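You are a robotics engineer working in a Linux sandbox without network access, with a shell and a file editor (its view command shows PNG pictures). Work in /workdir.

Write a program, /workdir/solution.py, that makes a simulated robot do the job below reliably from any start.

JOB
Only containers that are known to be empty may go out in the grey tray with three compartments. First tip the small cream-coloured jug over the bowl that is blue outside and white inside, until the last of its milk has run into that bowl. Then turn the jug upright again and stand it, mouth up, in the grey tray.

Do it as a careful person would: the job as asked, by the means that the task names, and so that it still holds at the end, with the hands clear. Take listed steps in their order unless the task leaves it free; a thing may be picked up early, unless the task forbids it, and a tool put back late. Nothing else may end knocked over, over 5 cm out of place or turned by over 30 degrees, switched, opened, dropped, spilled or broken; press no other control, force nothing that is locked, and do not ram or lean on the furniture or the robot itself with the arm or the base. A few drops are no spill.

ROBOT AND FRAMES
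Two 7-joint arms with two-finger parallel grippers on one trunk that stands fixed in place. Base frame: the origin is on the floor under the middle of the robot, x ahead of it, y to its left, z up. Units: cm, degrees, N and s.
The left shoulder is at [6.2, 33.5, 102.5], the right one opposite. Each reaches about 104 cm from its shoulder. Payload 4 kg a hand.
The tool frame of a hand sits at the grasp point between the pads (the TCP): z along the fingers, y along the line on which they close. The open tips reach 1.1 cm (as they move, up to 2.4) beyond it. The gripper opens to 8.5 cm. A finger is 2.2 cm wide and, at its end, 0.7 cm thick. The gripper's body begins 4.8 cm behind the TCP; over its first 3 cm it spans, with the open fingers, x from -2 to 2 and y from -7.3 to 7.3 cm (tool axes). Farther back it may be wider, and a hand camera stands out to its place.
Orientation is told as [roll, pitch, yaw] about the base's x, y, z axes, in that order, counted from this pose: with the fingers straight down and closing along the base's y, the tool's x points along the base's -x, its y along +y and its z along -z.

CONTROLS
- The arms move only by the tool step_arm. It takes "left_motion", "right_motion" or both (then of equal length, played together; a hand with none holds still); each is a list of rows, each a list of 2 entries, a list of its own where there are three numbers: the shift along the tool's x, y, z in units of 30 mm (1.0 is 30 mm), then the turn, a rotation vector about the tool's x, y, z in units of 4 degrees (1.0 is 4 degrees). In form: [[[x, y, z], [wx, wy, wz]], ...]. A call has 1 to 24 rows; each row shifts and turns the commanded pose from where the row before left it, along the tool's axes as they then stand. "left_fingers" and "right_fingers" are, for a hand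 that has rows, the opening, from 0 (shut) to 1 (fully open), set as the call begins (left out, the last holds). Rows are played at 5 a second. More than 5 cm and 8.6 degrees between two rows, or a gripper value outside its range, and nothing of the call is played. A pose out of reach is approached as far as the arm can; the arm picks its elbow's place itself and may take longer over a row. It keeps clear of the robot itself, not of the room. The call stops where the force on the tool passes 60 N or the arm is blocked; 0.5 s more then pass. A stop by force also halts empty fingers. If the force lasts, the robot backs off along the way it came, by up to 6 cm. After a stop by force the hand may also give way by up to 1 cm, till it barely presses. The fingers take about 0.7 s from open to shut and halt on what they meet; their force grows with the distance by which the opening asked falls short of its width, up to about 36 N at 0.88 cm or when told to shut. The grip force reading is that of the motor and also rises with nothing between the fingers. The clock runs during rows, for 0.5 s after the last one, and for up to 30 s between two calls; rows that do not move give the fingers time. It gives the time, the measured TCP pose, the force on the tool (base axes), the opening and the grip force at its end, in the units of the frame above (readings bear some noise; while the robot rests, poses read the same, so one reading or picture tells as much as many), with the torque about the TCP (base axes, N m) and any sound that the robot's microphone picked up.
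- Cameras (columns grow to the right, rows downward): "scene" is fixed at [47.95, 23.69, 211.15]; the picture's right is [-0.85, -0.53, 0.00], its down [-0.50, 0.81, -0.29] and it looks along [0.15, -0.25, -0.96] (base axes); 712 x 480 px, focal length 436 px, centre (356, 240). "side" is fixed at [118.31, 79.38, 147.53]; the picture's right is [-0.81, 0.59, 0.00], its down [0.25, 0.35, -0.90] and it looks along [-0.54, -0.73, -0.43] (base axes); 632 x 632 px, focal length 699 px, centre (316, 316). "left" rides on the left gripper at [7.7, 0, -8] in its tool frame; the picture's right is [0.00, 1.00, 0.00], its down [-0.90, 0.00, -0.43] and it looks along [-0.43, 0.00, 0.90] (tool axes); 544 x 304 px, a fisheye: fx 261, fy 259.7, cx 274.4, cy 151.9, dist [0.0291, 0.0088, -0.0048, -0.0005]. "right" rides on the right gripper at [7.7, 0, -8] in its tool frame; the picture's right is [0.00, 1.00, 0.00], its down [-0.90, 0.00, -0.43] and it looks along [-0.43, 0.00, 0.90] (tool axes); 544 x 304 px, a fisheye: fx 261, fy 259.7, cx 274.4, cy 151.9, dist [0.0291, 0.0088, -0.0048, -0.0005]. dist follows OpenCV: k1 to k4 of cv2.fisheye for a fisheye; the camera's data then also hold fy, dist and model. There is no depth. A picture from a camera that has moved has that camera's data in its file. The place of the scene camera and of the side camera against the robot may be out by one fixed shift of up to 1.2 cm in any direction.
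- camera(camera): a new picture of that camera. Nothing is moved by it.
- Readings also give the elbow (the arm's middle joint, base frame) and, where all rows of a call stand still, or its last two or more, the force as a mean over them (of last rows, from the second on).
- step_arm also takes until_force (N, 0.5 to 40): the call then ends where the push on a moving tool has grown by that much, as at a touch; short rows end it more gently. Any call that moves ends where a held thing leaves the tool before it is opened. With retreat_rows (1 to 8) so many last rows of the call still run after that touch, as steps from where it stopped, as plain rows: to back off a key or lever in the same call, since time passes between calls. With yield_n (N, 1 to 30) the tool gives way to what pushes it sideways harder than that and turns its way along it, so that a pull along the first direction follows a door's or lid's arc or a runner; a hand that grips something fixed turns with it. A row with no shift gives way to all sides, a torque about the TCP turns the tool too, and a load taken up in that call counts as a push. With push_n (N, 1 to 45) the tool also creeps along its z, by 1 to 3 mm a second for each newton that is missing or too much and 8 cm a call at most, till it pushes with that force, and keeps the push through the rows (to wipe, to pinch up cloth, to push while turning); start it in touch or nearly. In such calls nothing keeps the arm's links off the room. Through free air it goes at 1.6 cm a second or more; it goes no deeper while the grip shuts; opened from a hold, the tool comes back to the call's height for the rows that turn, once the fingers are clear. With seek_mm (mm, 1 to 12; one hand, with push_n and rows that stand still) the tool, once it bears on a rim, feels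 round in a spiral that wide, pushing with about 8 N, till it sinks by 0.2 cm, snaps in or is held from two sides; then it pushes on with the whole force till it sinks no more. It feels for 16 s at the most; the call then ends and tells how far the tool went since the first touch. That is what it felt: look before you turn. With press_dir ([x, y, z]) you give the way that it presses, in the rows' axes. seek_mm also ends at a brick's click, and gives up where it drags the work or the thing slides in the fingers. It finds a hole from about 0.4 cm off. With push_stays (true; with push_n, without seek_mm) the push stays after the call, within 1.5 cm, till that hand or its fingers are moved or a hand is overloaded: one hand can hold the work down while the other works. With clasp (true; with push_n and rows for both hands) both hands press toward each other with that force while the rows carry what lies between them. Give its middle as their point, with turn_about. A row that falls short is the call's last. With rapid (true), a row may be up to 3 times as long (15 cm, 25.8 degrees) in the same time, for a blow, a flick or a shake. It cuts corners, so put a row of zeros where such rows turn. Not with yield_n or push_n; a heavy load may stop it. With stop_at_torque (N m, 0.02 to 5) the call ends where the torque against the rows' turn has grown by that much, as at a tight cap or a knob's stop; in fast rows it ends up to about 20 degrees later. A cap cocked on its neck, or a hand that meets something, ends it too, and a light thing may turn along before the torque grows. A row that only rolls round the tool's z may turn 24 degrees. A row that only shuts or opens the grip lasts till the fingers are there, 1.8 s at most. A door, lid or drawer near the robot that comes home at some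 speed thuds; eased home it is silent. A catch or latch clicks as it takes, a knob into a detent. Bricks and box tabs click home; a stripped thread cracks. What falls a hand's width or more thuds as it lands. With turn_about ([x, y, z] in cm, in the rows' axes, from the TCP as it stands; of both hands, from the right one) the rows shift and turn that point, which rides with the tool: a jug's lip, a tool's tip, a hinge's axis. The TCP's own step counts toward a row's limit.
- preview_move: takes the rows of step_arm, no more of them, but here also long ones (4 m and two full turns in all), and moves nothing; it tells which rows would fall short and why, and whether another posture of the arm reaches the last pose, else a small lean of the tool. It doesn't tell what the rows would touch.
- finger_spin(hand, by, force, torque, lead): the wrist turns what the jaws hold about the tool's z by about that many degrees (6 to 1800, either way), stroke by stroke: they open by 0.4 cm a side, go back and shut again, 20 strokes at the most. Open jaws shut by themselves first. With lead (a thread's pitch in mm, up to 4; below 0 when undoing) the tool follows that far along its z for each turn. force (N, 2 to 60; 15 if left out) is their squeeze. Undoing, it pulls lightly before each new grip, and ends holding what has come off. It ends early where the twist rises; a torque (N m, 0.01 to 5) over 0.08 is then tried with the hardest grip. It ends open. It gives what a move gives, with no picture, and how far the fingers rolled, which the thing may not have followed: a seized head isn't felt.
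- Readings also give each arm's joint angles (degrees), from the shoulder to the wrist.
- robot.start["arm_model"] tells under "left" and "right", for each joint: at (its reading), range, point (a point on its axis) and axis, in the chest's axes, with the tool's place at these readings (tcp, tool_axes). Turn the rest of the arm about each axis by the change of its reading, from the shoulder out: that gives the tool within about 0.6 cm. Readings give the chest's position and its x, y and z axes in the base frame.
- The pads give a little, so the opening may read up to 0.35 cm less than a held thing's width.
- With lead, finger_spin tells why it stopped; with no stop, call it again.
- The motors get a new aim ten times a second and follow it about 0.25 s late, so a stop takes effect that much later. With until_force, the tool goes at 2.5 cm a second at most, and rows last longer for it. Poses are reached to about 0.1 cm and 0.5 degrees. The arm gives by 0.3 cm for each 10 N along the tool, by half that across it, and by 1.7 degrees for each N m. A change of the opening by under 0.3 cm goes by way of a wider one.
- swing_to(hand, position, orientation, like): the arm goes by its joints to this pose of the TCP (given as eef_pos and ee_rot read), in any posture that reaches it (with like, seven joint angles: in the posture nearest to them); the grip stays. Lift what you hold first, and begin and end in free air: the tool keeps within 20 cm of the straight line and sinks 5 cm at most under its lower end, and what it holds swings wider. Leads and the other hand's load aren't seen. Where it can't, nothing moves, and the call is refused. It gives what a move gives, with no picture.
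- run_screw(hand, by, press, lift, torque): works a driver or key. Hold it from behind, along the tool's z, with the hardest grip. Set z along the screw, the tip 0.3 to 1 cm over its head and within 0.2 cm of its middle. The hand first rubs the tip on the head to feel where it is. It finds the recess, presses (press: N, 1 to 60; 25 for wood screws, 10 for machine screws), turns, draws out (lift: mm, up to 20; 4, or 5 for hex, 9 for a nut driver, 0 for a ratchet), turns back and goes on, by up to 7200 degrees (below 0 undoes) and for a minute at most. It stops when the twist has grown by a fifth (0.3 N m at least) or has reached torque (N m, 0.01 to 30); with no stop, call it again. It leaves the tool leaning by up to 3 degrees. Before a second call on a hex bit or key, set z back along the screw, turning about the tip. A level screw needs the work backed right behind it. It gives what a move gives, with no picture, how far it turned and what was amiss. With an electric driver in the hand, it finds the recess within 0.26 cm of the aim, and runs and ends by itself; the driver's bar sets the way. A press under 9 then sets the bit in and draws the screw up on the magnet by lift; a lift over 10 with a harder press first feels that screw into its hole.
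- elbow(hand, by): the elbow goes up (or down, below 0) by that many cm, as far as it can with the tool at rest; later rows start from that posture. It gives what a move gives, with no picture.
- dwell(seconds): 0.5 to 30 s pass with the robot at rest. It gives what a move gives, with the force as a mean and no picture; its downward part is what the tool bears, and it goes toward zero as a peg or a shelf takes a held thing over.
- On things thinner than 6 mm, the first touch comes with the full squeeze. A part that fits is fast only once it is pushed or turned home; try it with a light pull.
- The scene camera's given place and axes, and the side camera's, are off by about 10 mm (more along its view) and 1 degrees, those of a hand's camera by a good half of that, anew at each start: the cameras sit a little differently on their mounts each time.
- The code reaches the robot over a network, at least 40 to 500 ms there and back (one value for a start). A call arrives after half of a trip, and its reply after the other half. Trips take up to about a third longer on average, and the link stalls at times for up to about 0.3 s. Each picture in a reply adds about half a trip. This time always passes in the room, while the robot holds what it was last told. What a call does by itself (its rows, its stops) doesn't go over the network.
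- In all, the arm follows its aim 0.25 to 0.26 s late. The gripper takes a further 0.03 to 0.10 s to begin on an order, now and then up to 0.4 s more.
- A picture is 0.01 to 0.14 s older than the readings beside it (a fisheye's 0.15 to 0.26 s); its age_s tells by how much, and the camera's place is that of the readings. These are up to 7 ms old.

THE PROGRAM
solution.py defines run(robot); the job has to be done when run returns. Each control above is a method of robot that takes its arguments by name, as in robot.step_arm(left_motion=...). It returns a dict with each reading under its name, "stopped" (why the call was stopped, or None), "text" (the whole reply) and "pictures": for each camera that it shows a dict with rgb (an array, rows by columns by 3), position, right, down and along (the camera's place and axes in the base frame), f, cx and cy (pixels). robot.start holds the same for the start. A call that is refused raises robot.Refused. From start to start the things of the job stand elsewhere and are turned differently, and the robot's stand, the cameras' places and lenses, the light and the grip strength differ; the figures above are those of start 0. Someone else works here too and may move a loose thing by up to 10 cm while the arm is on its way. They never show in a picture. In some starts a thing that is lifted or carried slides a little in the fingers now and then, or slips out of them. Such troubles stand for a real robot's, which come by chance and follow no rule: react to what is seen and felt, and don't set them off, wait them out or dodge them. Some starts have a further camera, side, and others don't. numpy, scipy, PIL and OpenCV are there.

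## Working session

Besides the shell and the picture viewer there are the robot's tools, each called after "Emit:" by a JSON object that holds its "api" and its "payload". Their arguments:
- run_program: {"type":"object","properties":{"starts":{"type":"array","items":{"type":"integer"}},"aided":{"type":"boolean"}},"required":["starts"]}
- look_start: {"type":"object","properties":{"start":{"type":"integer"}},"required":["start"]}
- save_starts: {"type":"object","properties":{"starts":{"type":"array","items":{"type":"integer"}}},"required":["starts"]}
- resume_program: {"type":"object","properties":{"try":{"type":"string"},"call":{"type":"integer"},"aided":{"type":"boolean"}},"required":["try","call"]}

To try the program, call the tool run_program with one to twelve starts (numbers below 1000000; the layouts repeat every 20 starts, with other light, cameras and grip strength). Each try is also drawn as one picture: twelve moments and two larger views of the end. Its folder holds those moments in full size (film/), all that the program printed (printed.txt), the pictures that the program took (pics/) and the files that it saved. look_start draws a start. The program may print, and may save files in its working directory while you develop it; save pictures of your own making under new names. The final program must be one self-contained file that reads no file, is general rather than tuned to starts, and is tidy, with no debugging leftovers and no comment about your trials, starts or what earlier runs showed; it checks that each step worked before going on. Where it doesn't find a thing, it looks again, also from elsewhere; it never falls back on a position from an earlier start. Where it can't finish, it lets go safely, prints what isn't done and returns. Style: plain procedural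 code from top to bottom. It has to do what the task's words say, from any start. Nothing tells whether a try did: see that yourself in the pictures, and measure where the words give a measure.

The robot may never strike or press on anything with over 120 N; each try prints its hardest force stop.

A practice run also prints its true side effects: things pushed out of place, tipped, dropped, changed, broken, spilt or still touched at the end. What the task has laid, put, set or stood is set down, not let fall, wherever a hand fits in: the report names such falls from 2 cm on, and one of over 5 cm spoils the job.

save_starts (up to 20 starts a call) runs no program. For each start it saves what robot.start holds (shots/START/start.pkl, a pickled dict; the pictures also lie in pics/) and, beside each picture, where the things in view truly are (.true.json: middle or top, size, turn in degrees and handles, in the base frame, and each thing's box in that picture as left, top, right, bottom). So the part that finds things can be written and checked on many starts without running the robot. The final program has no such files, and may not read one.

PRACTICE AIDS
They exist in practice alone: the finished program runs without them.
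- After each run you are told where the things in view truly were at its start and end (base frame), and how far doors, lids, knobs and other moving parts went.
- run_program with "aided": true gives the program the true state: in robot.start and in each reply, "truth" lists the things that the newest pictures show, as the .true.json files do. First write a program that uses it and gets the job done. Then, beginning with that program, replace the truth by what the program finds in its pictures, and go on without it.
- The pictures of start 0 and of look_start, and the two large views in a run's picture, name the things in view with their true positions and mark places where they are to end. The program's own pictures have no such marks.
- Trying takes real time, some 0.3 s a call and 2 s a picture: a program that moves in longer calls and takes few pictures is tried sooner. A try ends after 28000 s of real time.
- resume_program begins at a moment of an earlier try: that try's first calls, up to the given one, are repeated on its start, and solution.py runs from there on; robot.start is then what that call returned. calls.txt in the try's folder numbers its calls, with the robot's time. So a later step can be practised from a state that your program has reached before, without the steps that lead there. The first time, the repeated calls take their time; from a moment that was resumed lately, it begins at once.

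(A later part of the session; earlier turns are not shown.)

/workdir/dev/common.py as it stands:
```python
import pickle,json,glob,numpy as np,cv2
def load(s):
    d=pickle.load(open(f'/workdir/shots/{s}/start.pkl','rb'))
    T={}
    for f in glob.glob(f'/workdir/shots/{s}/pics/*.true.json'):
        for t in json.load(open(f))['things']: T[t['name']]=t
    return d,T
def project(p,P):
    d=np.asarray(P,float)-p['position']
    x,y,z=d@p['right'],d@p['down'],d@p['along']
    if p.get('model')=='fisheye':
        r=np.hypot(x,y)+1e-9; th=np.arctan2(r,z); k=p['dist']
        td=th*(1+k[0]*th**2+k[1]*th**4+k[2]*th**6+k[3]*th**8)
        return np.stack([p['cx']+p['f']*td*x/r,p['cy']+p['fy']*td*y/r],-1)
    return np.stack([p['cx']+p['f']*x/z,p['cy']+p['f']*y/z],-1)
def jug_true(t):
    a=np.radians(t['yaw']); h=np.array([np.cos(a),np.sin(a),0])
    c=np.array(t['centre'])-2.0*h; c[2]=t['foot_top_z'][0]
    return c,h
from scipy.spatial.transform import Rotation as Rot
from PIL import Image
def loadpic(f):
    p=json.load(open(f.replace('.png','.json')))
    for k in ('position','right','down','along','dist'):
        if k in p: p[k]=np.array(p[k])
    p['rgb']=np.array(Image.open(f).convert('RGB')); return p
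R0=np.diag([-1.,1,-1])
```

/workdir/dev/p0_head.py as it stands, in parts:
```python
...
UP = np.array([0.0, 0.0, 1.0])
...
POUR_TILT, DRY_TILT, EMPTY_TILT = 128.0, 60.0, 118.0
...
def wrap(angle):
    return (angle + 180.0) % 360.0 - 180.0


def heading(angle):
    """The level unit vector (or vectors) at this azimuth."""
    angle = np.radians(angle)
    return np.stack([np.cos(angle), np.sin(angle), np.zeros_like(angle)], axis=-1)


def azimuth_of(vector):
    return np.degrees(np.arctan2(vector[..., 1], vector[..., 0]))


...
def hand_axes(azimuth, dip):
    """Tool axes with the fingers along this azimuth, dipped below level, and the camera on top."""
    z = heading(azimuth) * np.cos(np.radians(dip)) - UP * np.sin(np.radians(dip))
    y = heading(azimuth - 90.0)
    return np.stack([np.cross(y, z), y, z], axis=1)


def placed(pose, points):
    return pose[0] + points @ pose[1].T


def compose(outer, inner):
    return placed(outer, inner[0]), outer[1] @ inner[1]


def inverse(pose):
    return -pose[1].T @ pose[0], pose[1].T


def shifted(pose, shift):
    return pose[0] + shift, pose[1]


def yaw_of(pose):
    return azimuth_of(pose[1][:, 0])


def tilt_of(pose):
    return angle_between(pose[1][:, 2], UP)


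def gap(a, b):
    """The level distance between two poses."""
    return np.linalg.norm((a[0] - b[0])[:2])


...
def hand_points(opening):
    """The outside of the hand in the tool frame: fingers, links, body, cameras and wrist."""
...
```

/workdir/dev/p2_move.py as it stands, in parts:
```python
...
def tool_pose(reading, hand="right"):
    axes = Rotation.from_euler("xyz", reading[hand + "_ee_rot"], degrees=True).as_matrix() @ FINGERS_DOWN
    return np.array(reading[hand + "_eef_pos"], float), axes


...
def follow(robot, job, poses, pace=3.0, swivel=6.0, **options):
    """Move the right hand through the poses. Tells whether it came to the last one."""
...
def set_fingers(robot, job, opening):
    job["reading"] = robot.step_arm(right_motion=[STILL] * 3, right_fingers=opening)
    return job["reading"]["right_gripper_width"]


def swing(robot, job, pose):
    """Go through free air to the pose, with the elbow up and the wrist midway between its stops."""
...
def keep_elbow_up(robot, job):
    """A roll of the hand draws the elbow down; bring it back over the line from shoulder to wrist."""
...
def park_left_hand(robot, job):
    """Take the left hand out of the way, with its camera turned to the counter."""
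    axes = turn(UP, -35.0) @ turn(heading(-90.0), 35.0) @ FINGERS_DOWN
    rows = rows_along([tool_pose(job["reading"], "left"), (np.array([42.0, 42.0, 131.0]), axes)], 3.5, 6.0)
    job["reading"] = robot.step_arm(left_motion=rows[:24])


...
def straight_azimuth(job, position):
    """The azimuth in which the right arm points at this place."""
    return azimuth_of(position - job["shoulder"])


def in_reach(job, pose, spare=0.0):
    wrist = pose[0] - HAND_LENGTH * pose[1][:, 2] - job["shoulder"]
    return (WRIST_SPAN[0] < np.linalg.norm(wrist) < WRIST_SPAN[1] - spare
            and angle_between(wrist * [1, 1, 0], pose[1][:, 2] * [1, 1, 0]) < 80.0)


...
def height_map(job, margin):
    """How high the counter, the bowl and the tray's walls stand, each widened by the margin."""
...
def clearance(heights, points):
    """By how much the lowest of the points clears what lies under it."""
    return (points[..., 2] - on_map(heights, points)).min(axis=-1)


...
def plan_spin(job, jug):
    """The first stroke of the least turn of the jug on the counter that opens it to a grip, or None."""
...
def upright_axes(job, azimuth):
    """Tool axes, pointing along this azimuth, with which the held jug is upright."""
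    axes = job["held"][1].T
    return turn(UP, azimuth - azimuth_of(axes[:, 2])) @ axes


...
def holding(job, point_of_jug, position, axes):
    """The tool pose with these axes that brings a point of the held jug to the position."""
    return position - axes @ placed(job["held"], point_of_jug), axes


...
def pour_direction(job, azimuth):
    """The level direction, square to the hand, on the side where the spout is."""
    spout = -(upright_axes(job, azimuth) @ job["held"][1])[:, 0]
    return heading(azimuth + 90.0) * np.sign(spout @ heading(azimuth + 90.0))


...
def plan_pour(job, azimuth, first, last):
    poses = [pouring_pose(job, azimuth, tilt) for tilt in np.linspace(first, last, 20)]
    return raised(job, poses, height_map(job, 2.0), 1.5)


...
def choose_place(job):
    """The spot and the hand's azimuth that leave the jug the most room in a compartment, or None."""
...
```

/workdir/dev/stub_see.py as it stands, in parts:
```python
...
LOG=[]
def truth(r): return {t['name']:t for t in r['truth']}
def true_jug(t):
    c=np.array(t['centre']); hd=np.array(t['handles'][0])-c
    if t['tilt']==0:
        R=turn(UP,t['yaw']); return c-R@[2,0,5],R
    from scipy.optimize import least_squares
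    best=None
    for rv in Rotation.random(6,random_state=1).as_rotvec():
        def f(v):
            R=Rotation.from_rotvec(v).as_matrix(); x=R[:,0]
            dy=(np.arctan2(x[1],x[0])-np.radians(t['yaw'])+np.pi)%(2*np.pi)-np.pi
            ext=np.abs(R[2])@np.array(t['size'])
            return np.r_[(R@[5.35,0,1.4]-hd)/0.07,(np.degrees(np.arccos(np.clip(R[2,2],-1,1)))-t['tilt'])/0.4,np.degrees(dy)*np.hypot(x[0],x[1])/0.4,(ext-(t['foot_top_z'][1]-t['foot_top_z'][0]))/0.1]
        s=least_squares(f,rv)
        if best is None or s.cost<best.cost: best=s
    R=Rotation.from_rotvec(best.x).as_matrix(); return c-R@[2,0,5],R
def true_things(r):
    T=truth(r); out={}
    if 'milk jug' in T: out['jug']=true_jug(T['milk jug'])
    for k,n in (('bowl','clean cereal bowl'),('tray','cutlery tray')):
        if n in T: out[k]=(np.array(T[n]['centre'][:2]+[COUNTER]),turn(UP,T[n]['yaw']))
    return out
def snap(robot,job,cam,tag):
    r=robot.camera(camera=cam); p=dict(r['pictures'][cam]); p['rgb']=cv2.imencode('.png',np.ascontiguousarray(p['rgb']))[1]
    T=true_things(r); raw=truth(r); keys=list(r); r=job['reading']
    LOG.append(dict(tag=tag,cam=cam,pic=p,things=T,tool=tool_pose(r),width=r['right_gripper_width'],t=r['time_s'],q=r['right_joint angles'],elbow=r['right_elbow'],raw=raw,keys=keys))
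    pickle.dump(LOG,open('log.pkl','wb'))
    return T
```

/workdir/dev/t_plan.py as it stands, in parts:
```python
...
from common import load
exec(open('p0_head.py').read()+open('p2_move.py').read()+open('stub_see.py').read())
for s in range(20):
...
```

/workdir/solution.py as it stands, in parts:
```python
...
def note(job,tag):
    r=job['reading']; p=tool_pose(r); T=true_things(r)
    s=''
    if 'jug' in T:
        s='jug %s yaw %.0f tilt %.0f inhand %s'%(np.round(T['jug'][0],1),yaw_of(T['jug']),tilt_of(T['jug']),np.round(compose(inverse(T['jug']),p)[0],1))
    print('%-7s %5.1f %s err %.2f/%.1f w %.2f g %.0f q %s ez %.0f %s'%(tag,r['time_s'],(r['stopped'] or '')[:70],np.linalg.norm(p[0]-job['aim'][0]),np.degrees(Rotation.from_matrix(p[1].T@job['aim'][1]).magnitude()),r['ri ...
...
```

View /tmp/a.png

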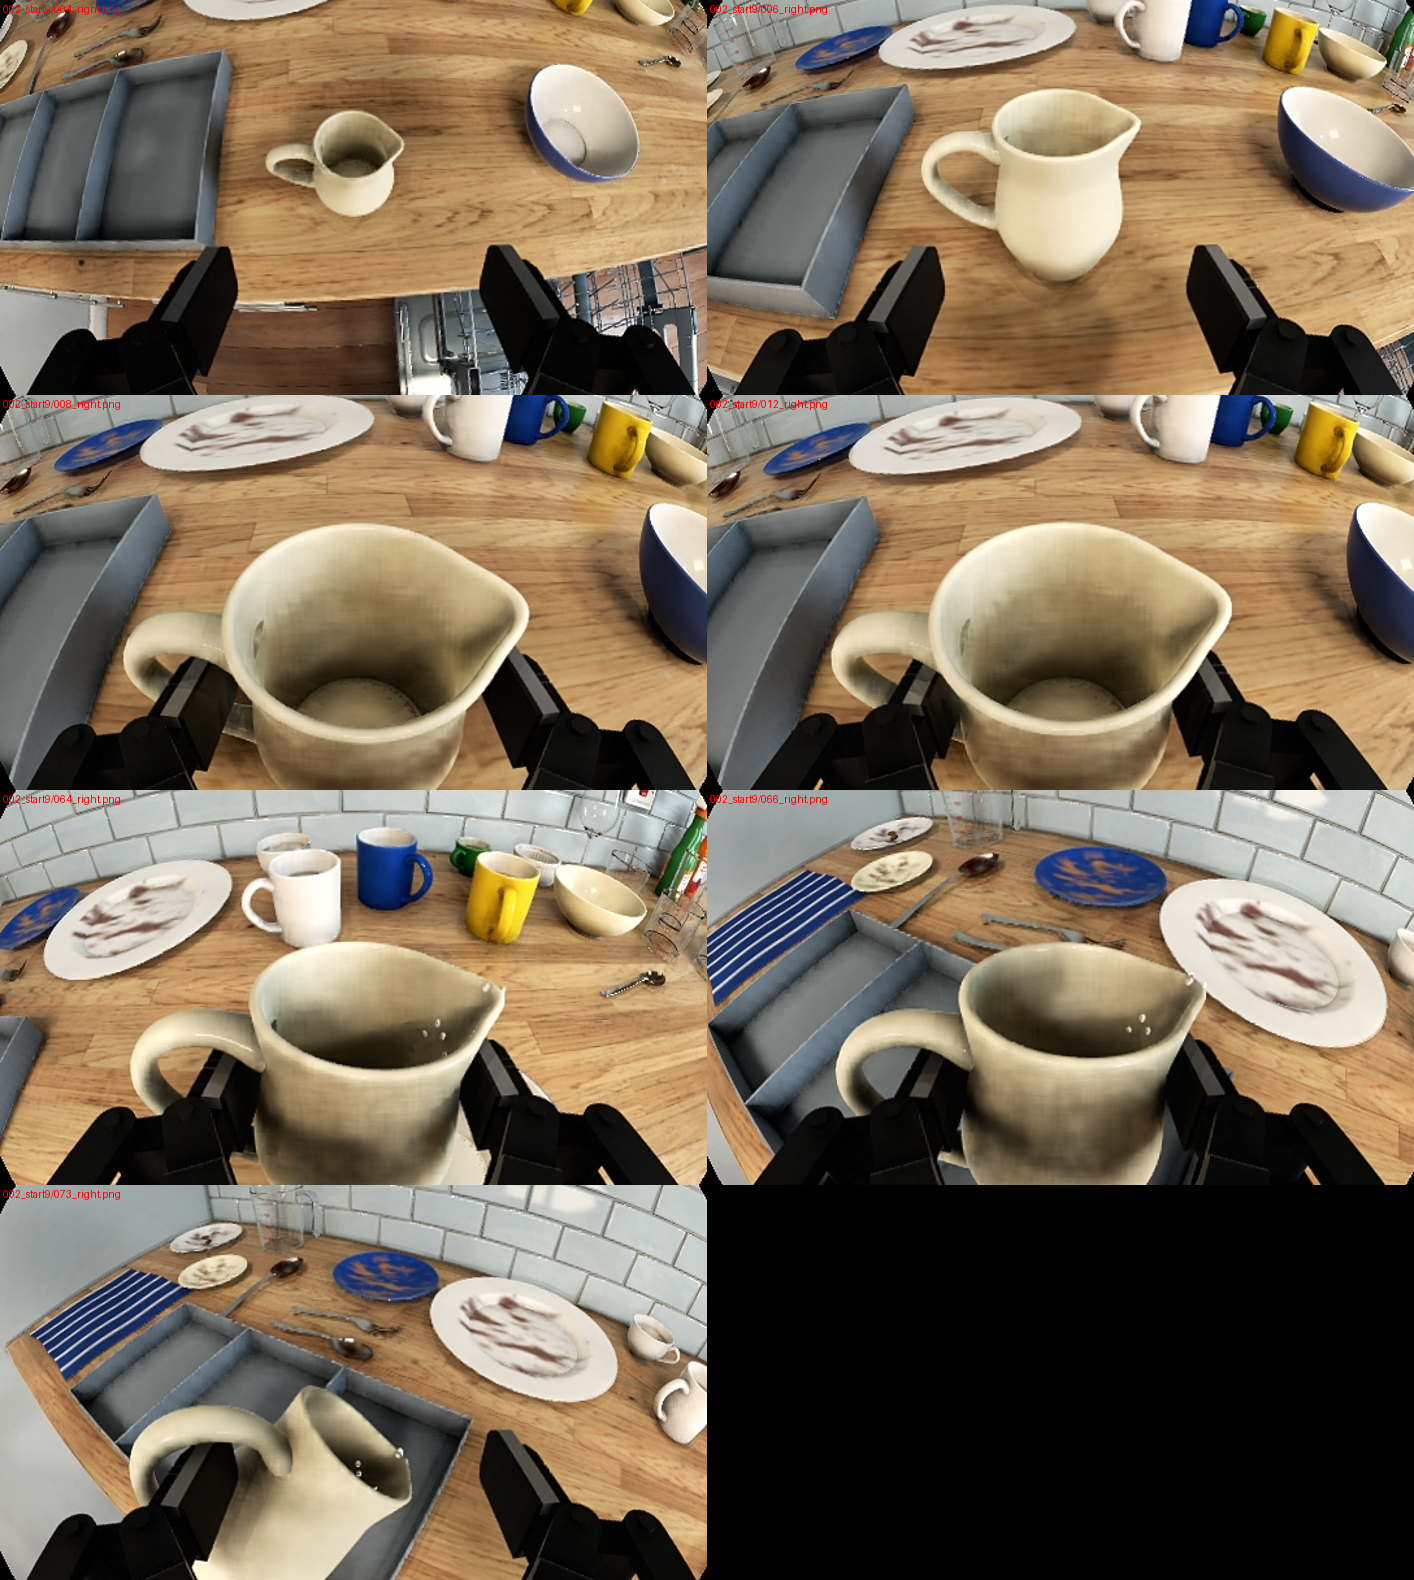

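```bash
cd /workdir/dev; cp p2_move.py p2_neck.py; cp p0_head.py p0_neck.py
python - <<'E'
import re
s=open('stub_see.py').read()
s=s.replace("def true_jug(t):","PRIOR=[np.eye(3)]\ndef true_jug(t):")
s=s.replace("for rv in Rotation.random(6,random_state=1).as_rotvec():","for rv in list(Rotation.random(10,random_state=1).as_rotvec())+[Rotation.from_matrix(PRIOR[0]).as_rotvec()]:")
s=s.replace("    r=robot.camera(camera=cam);","    if 'held' in job: PRIOR[0]=job['aim'][1]@job['held'][1]\n    r=robot.camera(camera=cam);")
s=s.replace("    r=job['reading']; p=tool_pose(r); T=true_things(r)\n","    r=job['reading']; p=tool_pose(r)\n    if 'held' in job: PRIOR[0]=p[1]@job['held'][1]\n    T=true_things(r)\n")
s=s.replace("np.round(compose(inverse(T['jug']),p)[0],1))","np.round(compose(inverse(T['jug']),p)[0],1))+' rel %s'%np.round(Rotation.from_matrix(p[1].T@T['jug'][1]@job['held0'].T).as_rotvec(degrees=True)).astype(int) if 'held0' in job else 'jug %s yaw %.0f tilt %.0f'%(np.round(T['jug'][0],1),yaw_of(T['jug']),tilt_of(T['jug']))")
s=s.replace("    pickle.dump(LOG,open('log.pkl','wb'))\n","")
open('stub_see.py','w').write(s)
E
cat > exp4.py <<'E'
GRIP_Z=6.2
def plan_grasp(job, jug, spare=0.0):
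    heights, hand = height_map(job, 1.2), hand_points(8.5)
    options = []
    for side in (1, -1):
        for off_handle in np.arange(80.0, 105.0, 4.0):
            azimuth = yaw_of(jug) + side * off_handle
            askew = abs(wrap(azimuth - straight_azimuth(job, jug[0])))
            loop = jug[0] + UP * GRIP_Z + 4.0 / np.tan(np.radians(off_handle)) * heading(azimuth)
            for dip in (20.0, 25.0, 30.0, 35.0):
                axes = hand_axes(azimuth, dip)
                pose = (loop + 0.7 * axes[:, 2], axes)
                way_in = [shifted(pose, -back * axes[:, 2]) for back in (0.0, 2.0, 4.0, 7.0)]
                if (askew < 60.0 and in_reach(job, pose, spare) and in_reach(job, way_in[-1])
                        and min(clearance(heights, placed(step, hand)) for step in way_in) > 0.6):
                    options.append((abs(off_handle - 92.0) + 0.3 * askew + 1.5 * abs(dip - 20.0), pose))
    return min(options, key=lambda option: option[0], default=None)
def view_pose(job,jug,az):
    return jug[0]-13*heading(az)+21*UP,hand_axes(az,32.)
def choose_pour(job):
    straight = straight_azimuth(job, job["bowl"][0])
    lead = np.sign(pour_direction(job, straight) @ heading(straight + 90.0)) * 8.0
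    for askew in (0.0, 12.0, -12.0, 24.0, -24.0):
        if all(in_reach(job, pose) for pose in plan_pour(job, straight+lead+askew, 0., POUR_TILT)): return straight+lead+askew
def run(robot):
    import sys,io,contextlib
    buf=io.StringIO()
    try:
        with contextlib.redirect_stdout(buf): run2(robot)
    finally:
        open('notes.txt','w').write(buf.getvalue()); pickle.dump(LOG,open('log.pkl','wb'))
def run2(robot):
    st=robot.start
    job={'reading':st,'aim':tool_pose(st),'shoulder':np.array(st['chest position'])+st['arm_model']['right']['point'][1]}
    park_left_hand(robot,job)
    swing(robot,job,(np.array([53.,-12,130]),hand_axes(0.,47.))); note(job,'over')
    job.update(true_things(st))
    for c in ('right','scene','left'): job.update(snap(robot,job,c,'survey'))
    for attempt in range(8):
        g=plan_grasp(job,job['jug'])
        az=azimuth_of(g[1][1][:,2]) if g else straight_azimuth(job,job['jug'][0])
        ok=swing(robot,job,view_pose(job,job['jug'],az)); note(job,'view')
        job.update(snap(robot,job,'right','view'))
        if tilt_of(job['jug'])>10: print('fallen'); return
        g=plan_grasp(job,job['jug'])
        if g is None:
            arc=plan_spin(job,job['jug'])
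            if arc is None: print('no spin'); return
            follow(robot,job,[shifted(arc[0],7*UP)],right_fingers=0.0); note(job,'above')
            job.update(snap(robot,job,'right','above'))
            follow(robot,job,[arc[0]],pace=2.); follow(robot,job,arc,pace=0.7); note(job,'pushed')
            follow(robot,job,[arc[-3],shifted(arc[-3],-3*arc[0][1][:,2]),shifted(arc[-3],-5*arc[0][1][:,2]+7*UP)],pace=1.5); note(job,'off')
            set_fingers(robot,job,1.0); job.update(true_things(job['reading']))
            continue
        g=g[1]; print('grasp dip',round(tilt_of(g)-90),'off',round(wrap(azimuth_of(g[1][:,2])-yaw_of(job['jug']))))
        follow(robot,job,[shifted(g,-7*g[1][:,2])]); note(job,'pre')
        old=job['jug']; job.update(snap(robot,job,'right','pre'))
        if gap(old,job['jug'])>0.5:
            follow(robot,job,[view_pose(job,old,az)]); continue
        follow(robot,job,[g],pace=1.0); note(job,'in')
        snap(robot,job,'right','in')
        w=set_fingers(robot,job,0.0)
        def held(tag):
            T=snap(robot,job,'right',tag); job.update(T); job['held']=compose(inverse(tool_pose(job['reading'])),T['jug'])
            job.setdefault('held0',job['held'][1]); note(job,tag)
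            return job['reading']['right_gripper_width']>4
        if not held('shut'): return
        follow(robot,job,[shifted(g,9*UP)],pace=1.5)
        if not held('lift'): return
        az=choose_pour(job); print('pour',az,job['bowl'][0])
        pour=plan_pour(job,az,0.,DRY_TILT)
        follow(robot,job,[pour[0]],pace=2.5)
        if not held('bowl'): return
        for c in ('scene','left'): job.update(snap(robot,job,c,'bowl'))
        follow(robot,job,plan_pour(job,az,0.,DRY_TILT),pace=2.,swivel=7.)
        if not held('dry'): return
        keep_elbow_up(robot,job)
        ok=follow(robot,job,plan_pour(job,az,DRY_TILT,POUR_TILT),pace=1.,swivel=3.)
        job['reading']=robot.dwell(seconds=2.0)
        if not held('poured'): return
        ok=follow(robot,job,plan_pour(job,az,POUR_TILT,0.),pace=2.,swivel=7.)
        if not held('back'): return
        keep_elbow_up(robot,job)
        for c in ('scene','left'): job.update(snap(robot,job,c,'totray'))
        spot,az=choose_place(job); print('place',spot,az,job['tray'][0])
        p=holding(job,np.zeros(3),spot,upright_axes(job,az))
        follow(robot,job,[shifted(p,8*UP)],pace=2.5)
        if not held('tray'): return
        p=holding(job,np.zeros(3),spot,upright_axes(job,az))
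        follow(robot,job,[shifted(p,1.5*UP)],pace=1.5)
        if not held('low'): return
        p=holding(job,np.zeros(3),spot,upright_axes(job,az)); print('place dip',round(tilt_of(p)-90))
        follow(robot,job,[shifted(p,UP),shifted(p,-UP)],pace=0.3,until_force=3); held('touch')
        set_fingers(robot,job,1.0); held('open')
        jug=job['jug']; axes=hand_axes(azimuth_of(p[1][:,2]),max(20.,tilt_of(p)-90))
        q=(jug[0]+UP*(GRIP_Z-0.2),axes)
        follow(robot,job,[q,shifted(q,-7*axes[:,2])],pace=0.8); held('out')
        follow(robot,job,[view_pose(job,jug,azimuth_of(axes[:,2]))]); held('end'); snap(robot,job,'scene','end')
        return
E
cat > t_plan4.py <<'E'
import time
from common import load
exec(open('p0_head.py').read()+open('p2_move.py').read()+open('stub_see.py').read()+open('exp4.py').read())
for s in range(20):
    d,T=load(s); job=true_things({'truth':list(T.values())}); job['shoulder']=np.array([6.27,-33.47,102.48])
    t=time.time(); g=plan_grasp(job,job['jug']); t1=time.time()-t
    if g is None:
        t=time.time(); arc=plan_spin(job,job['jug']); print(s,'spin',None if arc is None else np.round([azimuth_of(arc[0][0]-job['jug'][0]),azimuth_of(arc[-1][0]-job['jug'][0]),azimuth_of(arc[0][1][:,2]),yaw_of(job['jug'])]),round(time.time()-t,2)); continue
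    job['aim']=g[1]; job['held']=compose(inverse(g[1]),job['jug'])
    az=choose_pour(job)
    t=time.time(); pl=choose_place(job); t3=time.time()-t
    print(s,'grasp',round(g[0]),round(wrap(azimuth_of(g[1][1][:,2])-yaw_of(job['jug']))),round(wrap(azimuth_of(g[1][1][:,2])-straight_azimuth(job,g[1][0]))),round(tilt_of(g[1])-90),'pour',az,'place',pl[0] is not None and (np.round(pl[0]-job['tray'][0],1),round(pl[1])))
E
python t_plan4.py; cd ..; cat dev/p0_head.py dev/p2_move.py dev/stub_see.py dev/exp4.py > solution.py
```

```text
0 grasp 5 -92 -16 20 pour -10.974714282788927 place (array([  2. , -15.7,   0.4]), 22)
1 grasp 1 92 2 20 pour 12.161502207198465 place (array([  0. , -14.7,   0.4]), 31)
2 grasp 3 92 -11 20 pour 11.730380727849612 place (array([  0.3, -14.7,   0.4]), 31)
3 grasp 5 92 -17 20 pour 6.534160403451938 place (array([  0. , -14.7,   0.4]), 28)
4 grasp 10 92 33 20 pour 9.619757497255273 place (array([  0. , -13.7,   0.4]), 34)
5 grasp 19 96 -49 20 pour 1.0356057763415727 place (array([  2.5, -14.6,   0.4]), 30)
6 grasp 5 -92 -17 20 pour -9.929517635143402 place (array([  1.4, -16.7,   0.4]), 12)
7 grasp 3 92 -9 20 pour 0.5930176439537931 place (array([  0. , -14.7,   0.4]), 28)
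8 grasp 6 92 19 20 pour 2.7320944520459687 place (array([  0. , -13.7,   0.4]), 34)
9 grasp 6 -92 -21 20 pour -12.450796818126406 place (array([  2. , -15.7,   0.4]), 19)
10 grasp 12 -92 41 20 pour -11.71836830046253 place (array([  2. , -15.7,   0.4]), 21)
11 spin [ 177. -145.   -5. -155.] 0.14
12 grasp 16 80 -15 20 pour -2.1593167725886975 place (array([  0. , -15.7,   0.4]), 27)
13 grasp 12 92 39 20 pour -0.9117954453889947 place (array([  0. , -14.7,   0.4]), 29)
14 grasp 7 92 -24 20 pour -7.278653912958227 place (array([  0. , -14.7,   0.4]), 28)
15 grasp 6 92 19 20 pour 4.5010917090593905 place (array([  0. , -14.7,   0.4]), 29)
16 grasp 11 -92 37 20 pour -11.086826534749639 place (array([  3.6, -15.4,   0.4]), 24)
17 grasp 6 92 -20 20 pour 11.469584326474543 place (array([  0. , -13.7,   0.4]), 34)
18 spin None 0.11
19 grasp 1 -92 4 20 pour -19.72604529278281 place (array([  2. , -15.7,   0.4]), 17)
```

Emit:
{"api": "run_program", "payload": {"starts": [9,11,4,5], "aided": true}}

```text
start 9: the program crashed; ended at 16 s after 2 calls; force stops 0; side effects: none; picture: runs/008_start9/film.png
truly, at the start (base frame, cm): milk jug middle [74.0, -11.5, 96.0], turned 87.0 degrees; clean cereal bowl middle [78.6, -39.1, 94.4], turned 84.0 degrees; cutlery tray middle [80.0, 25.0, 93.2], turned -90.0 degrees
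truly, at the end (base frame, cm): milk jug middle [74.0, -11.5, 96.0], turned 87.0 degrees; clean cereal bowl middle [78.6, -39.1, 94.4], turned 84.0 degrees; cutlery tray middle [80.0, 25.0, 93.2], turned -90.0 degrees
Traceback (most recent call last):
  File "solution.py", line 494, in run
    with contextlib.redirect_stdout(buf): run2(robot)
                                          ~~~~^^^^^^^
  File "solution.py", line 501, in run2
    swing(robot,job,(np.array([53.,-12,130]),hand_axes(0.,47.))); note(job,'over')
                                                                  ^^^^
NameError: name 'note' is not defined. Did you mean: 'None'?

start 11: the program crashed; ended at 15 s after 2 calls; force stops 0; side effects: none; picture: runs/008_start11/film.png
truly, at the start (base frame, cm): milk jug middle [72.6, -11.0, 96.0], turned -155.0 degrees; clean cereal bowl middle [68.8, -40.0, 94.4], turned -89.0 degrees; cutlery tray middle [80.0, 25.0, 93.2], turned -90.0 degrees
truly, at the end (base frame, cm): milk jug middle [72.6, -11.0, 96.0], turned -155.0 degrees; clean cereal bowl middle [68.8, -40.0, 94.4], turned -89.0 degrees; cutlery tray middle [80.0, 25.0, 93.2], turned -90.0 degrees
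Traceback (most recent call last):
  File "solution.py", line 494, in run
    with contextlib.redirect_stdout(buf): run2(robot)
                                          ~~~~^^^^^^^
  File "solution.py", line 501, in run2
    swing(robot,job,(np.array([53.,-12,130]),hand_axes(0.,47.))); note(job,'over')
                                                                  ^^^^
NameError: name 'note' is not defined. Did you mean: 'None'?

start 4: the program crashed; ended at 15 s after 2 calls; force stops 0; side effects: none; picture: runs/008_start4/film.png
truly, at the start (base frame, cm): milk jug middle [89.0, -4.1, 96.0], turned -38.0 degrees; clean cereal bowl middle [72.4, -31.6, 94.4], turned -138.0 degrees; cutlery tray middle [80.0, 30.0, 93.2], turned -90.0 degrees
truly, at the end (base frame, cm): milk jug middle [89.0, -4.1, 96.0], turned -38.0 degrees; clean cereal bowl middle [72.4, -31.6, 94.4], turned -138.0 degrees; cutlery tray middle [80.0, 30.0, 93.2], turned -90.0 degrees
Traceback (most recent call last):
  File "solution.py", line 494, in run
    with contextlib.redirect_stdout(buf): run2(robot)
                                          ~~~~^^^^^^^
  File "solution.py", line 501, in run2
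    swing(robot,job,(np.array([53.,-12,130]),hand_axes(0.,47.))); note(job,'over')
                                                                  ^^^^
NameError: name 'note' is not defined. Did you mean: 'None'?

start 5: the program crashed; ended at 16 s after 2 calls; force stops 0; side effects: none; picture: runs/008_start5/film.png
truly, at the start (base frame, cm): milk jug middle [78.2, -11.8, 96.0], turned -128.0 degrees; clean cereal bowl middle [76.1, -42.0, 94.4], turned -50.0 degrees; cutlery tray middle [81.1, 25.8, 93.0], turned 92.0 degrees
truly, at the end (base frame, cm): milk jug middle [78.2, -11.8, 96.0], turned -128.0 degrees; clean cereal bowl middle [76.1, -42.0, 94.4], turned -50.0 degrees; cutlery tray middle [81.1, 25.8, 93.0], turned 92.0 degrees
Traceback (most recent call last):
  File "solution.py", line 494, in run
    with contextlib.redirect_stdout(buf): run2(robot)
                                          ~~~~^^^^^^^
  File "solution.py", line 501, in run2
    swing(robot,job,(np.array([53.,-12,130]),hand_axes(0.,47.))); note(job,'over')
                                                                  ^^^^
NameError: name 'note' is not defined. Did you mean: 'None'?
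```

```bash
cd /workdir; for s in 9 11 4 5; do echo == $s; sed -e 's/ q \[[^]]*\]//' runs/008_start$s/notes.txt | cut -c1-190; done
```

```text
== 9
== 11
== 4
== 5
```

```bash
cd /workdir/dev; cat >> stub_see.py <<'E'
def note(job,tag):
    r=job['reading']; p=tool_pose(r)
    if 'held' in job: PRIOR[0]=p[1]@job['held'][1]
    T=true_things(r) if 'truth' in r else {}
    s=''
    if 'jug' in T:
        s='jug %s yaw %.0f tilt %.0f inhand %s'%(np.round(T['jug'][0],1),yaw_of(T['jug']),tilt_of(T['jug']),np.round(compose(inverse(T['jug']),p)[0],1))
        if 'held0' in job: s+=' rel %s'%np.round(Rotation.from_matrix(p[1].T@T['jug'][1]@job['held0'].T).as_rotvec(degrees=True)).astype(int)
    print('%-7s %5.1f %s err %.2f/%.1f w %.2f g %.0f q %s ez %.0f %s'%(tag,r['time_s'],(r['stopped'] or '')[:70],np.linalg.norm(p[0]-job['aim'][0]),np.degrees(Rotation.from_matrix(p[1].T@job['aim'][1]).magnitude()),r['right_gripper_width'],r['right_grip_force'],np.round(r['right_joint angles']).astype(int),r['right_elbow'][2],s))
E
cat > lint.py <<'E'
import sys,symtable,builtins,ast
src=open(sys.argv[1]).read(); top=symtable.symtable(src,'f','exec')
defined={s.get_name() for s in top.get_symbols() if s.is_assigned() or s.is_imported() or s.is_namespace()}
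used=set()
def walk(t):
    for s in t.get_symbols():
        if s.is_referenced() and (s.is_global() or t is top): used.add(s.get_name())
    for c in t.get_children(): walk(c)
walk(top)
print('undefined:',sorted(used-defined-set(dir(builtins))),'unused:',sorted(defined-used-{'run'}))
print('long lines:',[i+1 for i,l in enumerate(src.split('\n')) if len(l)>120][:8], 'lines',src.count('\n'))
E
cd ..; cat dev/p0_head.py dev/p2_move.py dev/stub_see.py dev/exp4.py > solution.py; python dev/lint.py solution.py
```

```text
undefined: [] unused: ['EMPTY_TILT', 'PchipInterpolator', 'plan_carry', 'plan_raise', 'survey_routes']
long lines: [450, 462, 464, 472, 473, 474, 498, 508] lines 573
```

Emit:
{"api": "run_program", "payload": {"starts": [9,11], "aided": true}}

```text
start 9: the program ran to its end; ended at 68 s after 42 calls; force stops 0; side effects: none; picture: runs/009_start9/film.png
truly, at the start (base frame, cm): milk jug middle [74.0, -11.5, 96.0], turned 87.0 degrees; clean cereal bowl middle [78.6, -39.1, 94.4], turned 84.0 degrees; cutlery tray middle [80.0, 25.0, 93.2], turned -90.0 degrees
truly, at the end (base frame, cm): milk jug middle [81.2, 11.2, 96.4], turned 110.0 degrees; clean cereal bowl middle [78.6, -39.1, 94.4], turned 84.0 degrees; cutlery tray middle [80.0, 25.0, 93.2], turned -90.0 degrees; used spoon middle [97.5, 26.0, 91.9], turned -93.0 degrees; cutlery drawer middle [90.1, 5.3, 75.1], slid to 0.0 (shut 0.0, open 42.0); used fork middle [103.5, 25.0, 92.1], turned -86.0 degrees
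truly, parts that move: left rack release button slides from 0 (shut) to 3 (open) mm: -0 at the start, -0 to -0 on the way, -0 at the end; cutlery drawer slides from 0 (shut) to 420 (open) mm: 0 at the start, 0 to 0 on the way, 0 at the end; left folding tine row turns from 0 (shut) to 68 (open) degrees: 0 at the start, 0 to 0 on the way, 0 at the end; bowl drawer slides from 0 (shut) to 420 (open) mm: 0 at the start, 0 to 0 on the way, 0 at the end

start 11: the program ran to its end; ended at 80 s after 50 calls; force stops 0; side effects: none; picture: runs/009_start11/film.png
truly, at the start (base frame, cm): milk jug middle [72.6, -11.0, 96.0], turned -155.0 degrees; clean cereal bowl middle [68.8, -40.0, 94.4], turned -89.0 degrees; cutlery tray middle [80.0, 25.0, 93.2], turned -90.0 degrees
truly, at the end (base frame, cm): milk jug middle [82.8, 9.3, 96.4], turned -69.0 degrees; clean cereal bowl middle [68.8, -40.0, 94.4], turned -89.0 degrees; cutlery tray middle [80.0, 25.0, 93.2], turned -90.0 degrees; used spoon middle [97.5, 26.0, 91.9], turned -93.0 degrees; cutlery drawer middle [90.1, 5.3, 75.1], slid to 0.0 (shut 0.0, open 42.0); used fork middle [103.5, 25.0, 92.1], turned -86.0 degrees
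truly, parts that move: left rack release button slides from 0 (shut) to 3 (open) mm: -0 at the start, -0 to -0 on the way, -0 at the end; cutlery drawer slides from 0 (shut) to 420 (open) mm: 0 at the start, 0 to 0 on the way, 0 at the end; left folding tine row turns from 0 (shut) to 68 (open) degrees: 0 at the start, 0 to 0 on the way, 0 at the end; bowl drawer slides from 0 (shut) to 420 (open) mm: 0 at the start, 0 to 0 on the way, 0 at the end
```

```bash
cd /workdir; for s in 9 11; do echo == $s; sed -e 's/ q \[[^]]*\]//' runs/009_start$s/notes.txt | cut -c1-190; done
```

```text
== 9
over     16.3  err 0.00/0.0 w 8.54 g 0 ez 144 jug [ 73.9 -13.5  91. ] yaw 87 tilt 0 inhand [ 0.4 20.9 38.9]
view     20.2  err 0.00/0.0 w 8.54 g 0 ez 142 jug [ 73.9 -13.5  91. ] yaw 87 tilt 0 inhand [ 0.5 12.9 21. ]
grasp dip 20 off -92
pre      22.1  err 0.11/0.3 w 8.54 g 0 ez 123 jug [ 73.9 -13.5  91. ] yaw 87 tilt 0 inhand [0.3 6.  8.3]
in       24.5  err 0.10/0.2 w 8.54 g 0 ez 120 jug [ 73.9 -13.5  91. ] yaw 87 tilt 0 inhand [-0.1 -0.6  6. ]
shut     26.2  err 0.11/0.3 w 7.05 g 22 ez 120 jug [ 74.  -13.7  91. ] yaw 86 tilt 0 inhand [ 0.1 -0.5  6. ] rel [0 0 0]
lift     28.3  err 0.05/0.3 w 7.05 g 22 ez 129 jug [ 73.9 -13.7 100. ] yaw 86 tilt 0 inhand [ 0.2 -0.5  6. ] rel [0 0 0]
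pour -12.45018402893596 [ 78.6 -39.1  91. ]
bowl     31.0  err 0.24/0.4 w 6.92 g 20 ez 130 jug [ 79.7 -35.1  99.2] yaw 79 tilt 1 inhand [ 0.2 -0.6  6.4] rel [ 0  1 -1]
dry      35.1  err 0.13/0.3 w 6.92 g 20 ez 133 jug [ 80.8 -27.9 102.2] yaw 79 tilt 60 inhand [ 0.1 -0.6  6.4] rel [ 0 -1 -1]
poured   43.6  err 0.13/0.3 w 6.79 g 22 ez 130 jug [ 80.  -32.4 112.7] yaw -102 tilt 131 inhand [ 0.2 -0.6  6.6] rel [ 0 -1  2]
back     48.8  err 0.24/0.4 w 6.79 g 22 ez 129 jug [ 79.6 -34.9  99.5] yaw 78 tilt 0 inhand [ 0.2 -0.7  6.6] rel [ 0 -2  3]
place [82.          9.33333333 91.4       ] 19.472316009526942 [80. 25. 91.]
tray     56.9  err 0.30/0.4 w 6.79 g 23 ez 130 jug [82.1  8.9 99.5] yaw 110 tilt 1 inhand [ 0.2 -0.6  6.6] rel [-1 -2  2]
low      59.0  err 0.22/0.7 w 6.76 g 22 ez 127 jug [81.8  9.4 93. ] yaw 110 tilt 1 inhand [ 0.3 -0.6  6.7] rel [ 0 -3  3]
place dip 17
touch    61.8 stopped in row 8 (right hand): the force on the tool changed by as muc err 0.00/0.0 w 6.76 g 22 ez 126 jug [81.9  9.3 91.4] yaw 110 tilt 0 inhand [ 0.3 -0.7  6.7] rel [ 0 -3  4
open     63.3  err 0.01/0.0 w 8.53 g 0 ez 126 jug [81.9  9.3 91.4] yaw 110 tilt 0 inhand [ 0.3 -0.7  6.7] rel [ 0 -3  4]
out      66.2  err 0.11/0.3 w 8.53 g 0 ez 131 jug [81.9  9.3 91.4] yaw 110 tilt 0 inhand [0.1 6.6 8.5] rel [0 0 0]
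end      67.9  err 0.18/0.3 w 8.53 g 0 ez 139 jug [81.9  9.3 91.4] yaw 110 tilt 0 inhand [ 0.1 13.2 21.1] rel [ 0 12  0]
== 11
over     14.2  err 0.00/0.0 w 8.54 g 0 ez 144 jug [ 74.4 -10.2  91. ] yaw -155 tilt 0 inhand [20.3 -7.4 39. ]
view     18.9  err 0.00/0.0 w 8.54 g 0 ez 144 jug [ 74.4 -10.2  91. ] yaw -155 tilt 0 inhand [13.  -1.5 21. ]
above    21.3  err 0.20/0.4 w 0.00 g 29 ez 135 jug [ 74.4 -10.2  91. ] yaw -155 tilt 0 inhand [ 6.9 -3.8 15.2]
pushed   25.0  err 0.12/0.3 w 0.00 g 29 ez 134 jug [ 73.9 -10.7  91. ] yaw -124 tilt 0 inhand [ 6.2 -2.5  8.1]
off      27.4  err 0.22/0.4 w 0.00 g 28 ez 138 jug [ 73.9 -10.7  91. ] yaw -124 tilt 0 inhand [ 8.3 -7.3 17.5]
view     32.8  err 0.00/0.0 w 8.52 g 0 ez 129 jug [ 73.9 -10.7  91. ] yaw -124 tilt 0 inhand [  0.5 -12.9  21. ]
grasp dip 20 off 92
pre      34.5  err 0.19/0.5 w 8.52 g 0 ez 117 jug [ 73.9 -10.7  91. ] yaw -124 tilt 0 inhand [ 0.3 -6.   8.5]
in       36.8  err 0.13/0.5 w 8.52 g 0 ez 115 jug [ 73.9 -10.7  91. ] yaw -124 tilt 0 inhand [0.1 0.4 6. ]
shut     38.3  err 0.13/0.5 w 7.07 g 35 ez 115 jug [ 74.  -10.7  91. ] yaw -124 tilt 0 inhand [0.1 0.3 6. ] rel [0 0 0]
lift     40.4  err 0.23/0.4 w 7.07 g 35 ez 121 jug [ 74.3 -10.6 100.1] yaw -124 tilt 0 inhand [0.1 0.4 6. ] rel [0 0 0]
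pour 1.5476993960169008 [ 68.8 -40.   91. ]
bowl     43.9  err 0.17/0.3 w 7.07 g 36 ez 136 jug [ 68.8 -44.4  99.5] yaw -90 tilt 0 inhand [0.1 0.3 6. ] rel [0 0 0]
dry      46.7  err 0.32/0.5 w 7.07 g 35 ez 121 jug [ 69.1 -51.3 102.4] yaw -91 tilt 61 inhand [0.1 0.4 6. ] rel [0 1 0]
poured   57.9  err 0.28/0.3 w 6.87 g 29 ez 125 jug [ 68.6 -47.1 112.8] yaw 96 tilt 130 inhand [0.2 0.5 6.5] rel [-2 -1 -1]
back     62.8  err 0.20/0.6 w 6.78 g 33 ez 141 jug [ 68.5 -44.6  99.3] yaw -94 tilt 4 inhand [0.1 0.4 6.7] rel [-4 -5 -2]
place [82.         11.33333333 91.4       ] 30.415296641621396 [80. 25. 91.]
tray     69.6  err 0.45/0.6 w 6.64 g 29 ez 130 jug [81.1 10.4 98.9] yaw -68 tilt 11 inhand [0.1 0.2 6.9] rel [ -8 -15  -2]
low      71.5  err 0.38/0.6 w 6.64 g 29 ez 125 jug [82.3 11.4 92.7] yaw -69 tilt 0 inhand [0.2 0.3 6.9] rel [ -8 -15  -2]
place dip 5
touch    73.6 stopped in row 8 (right hand): the force on the tool changed by as muc err 0.00/0.0 w 6.64 g 28 ez 124 jug [82.1 11.3 91.4] yaw -69 tilt 0 inhand [0.2 0.3 6.9] rel [ -8 -15  -2
open     75.1  err 0.11/0.5 w 8.51 g 0 ez 124 jug [82.1 11.2 91.4] yaw -69 tilt 0 inhand [0.  0.2 7. ] rel [ -8 -14  -2]
out      78.2  err 0.13/0.6 w 8.51 g 0 ez 132 jug [82.1 11.2 91.4] yaw -69 tilt 0 inhand [ 1.2 -6.6  8.4] rel [-7  0  3]
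end      79.9  err 0.35/0.7 w 8.46 g 0 ez 140 jug [82.1 11.2 91.4] yaw -69 tilt 0 inhand [  1.8 -12.6  20.9] rel [-7 13  3]
```

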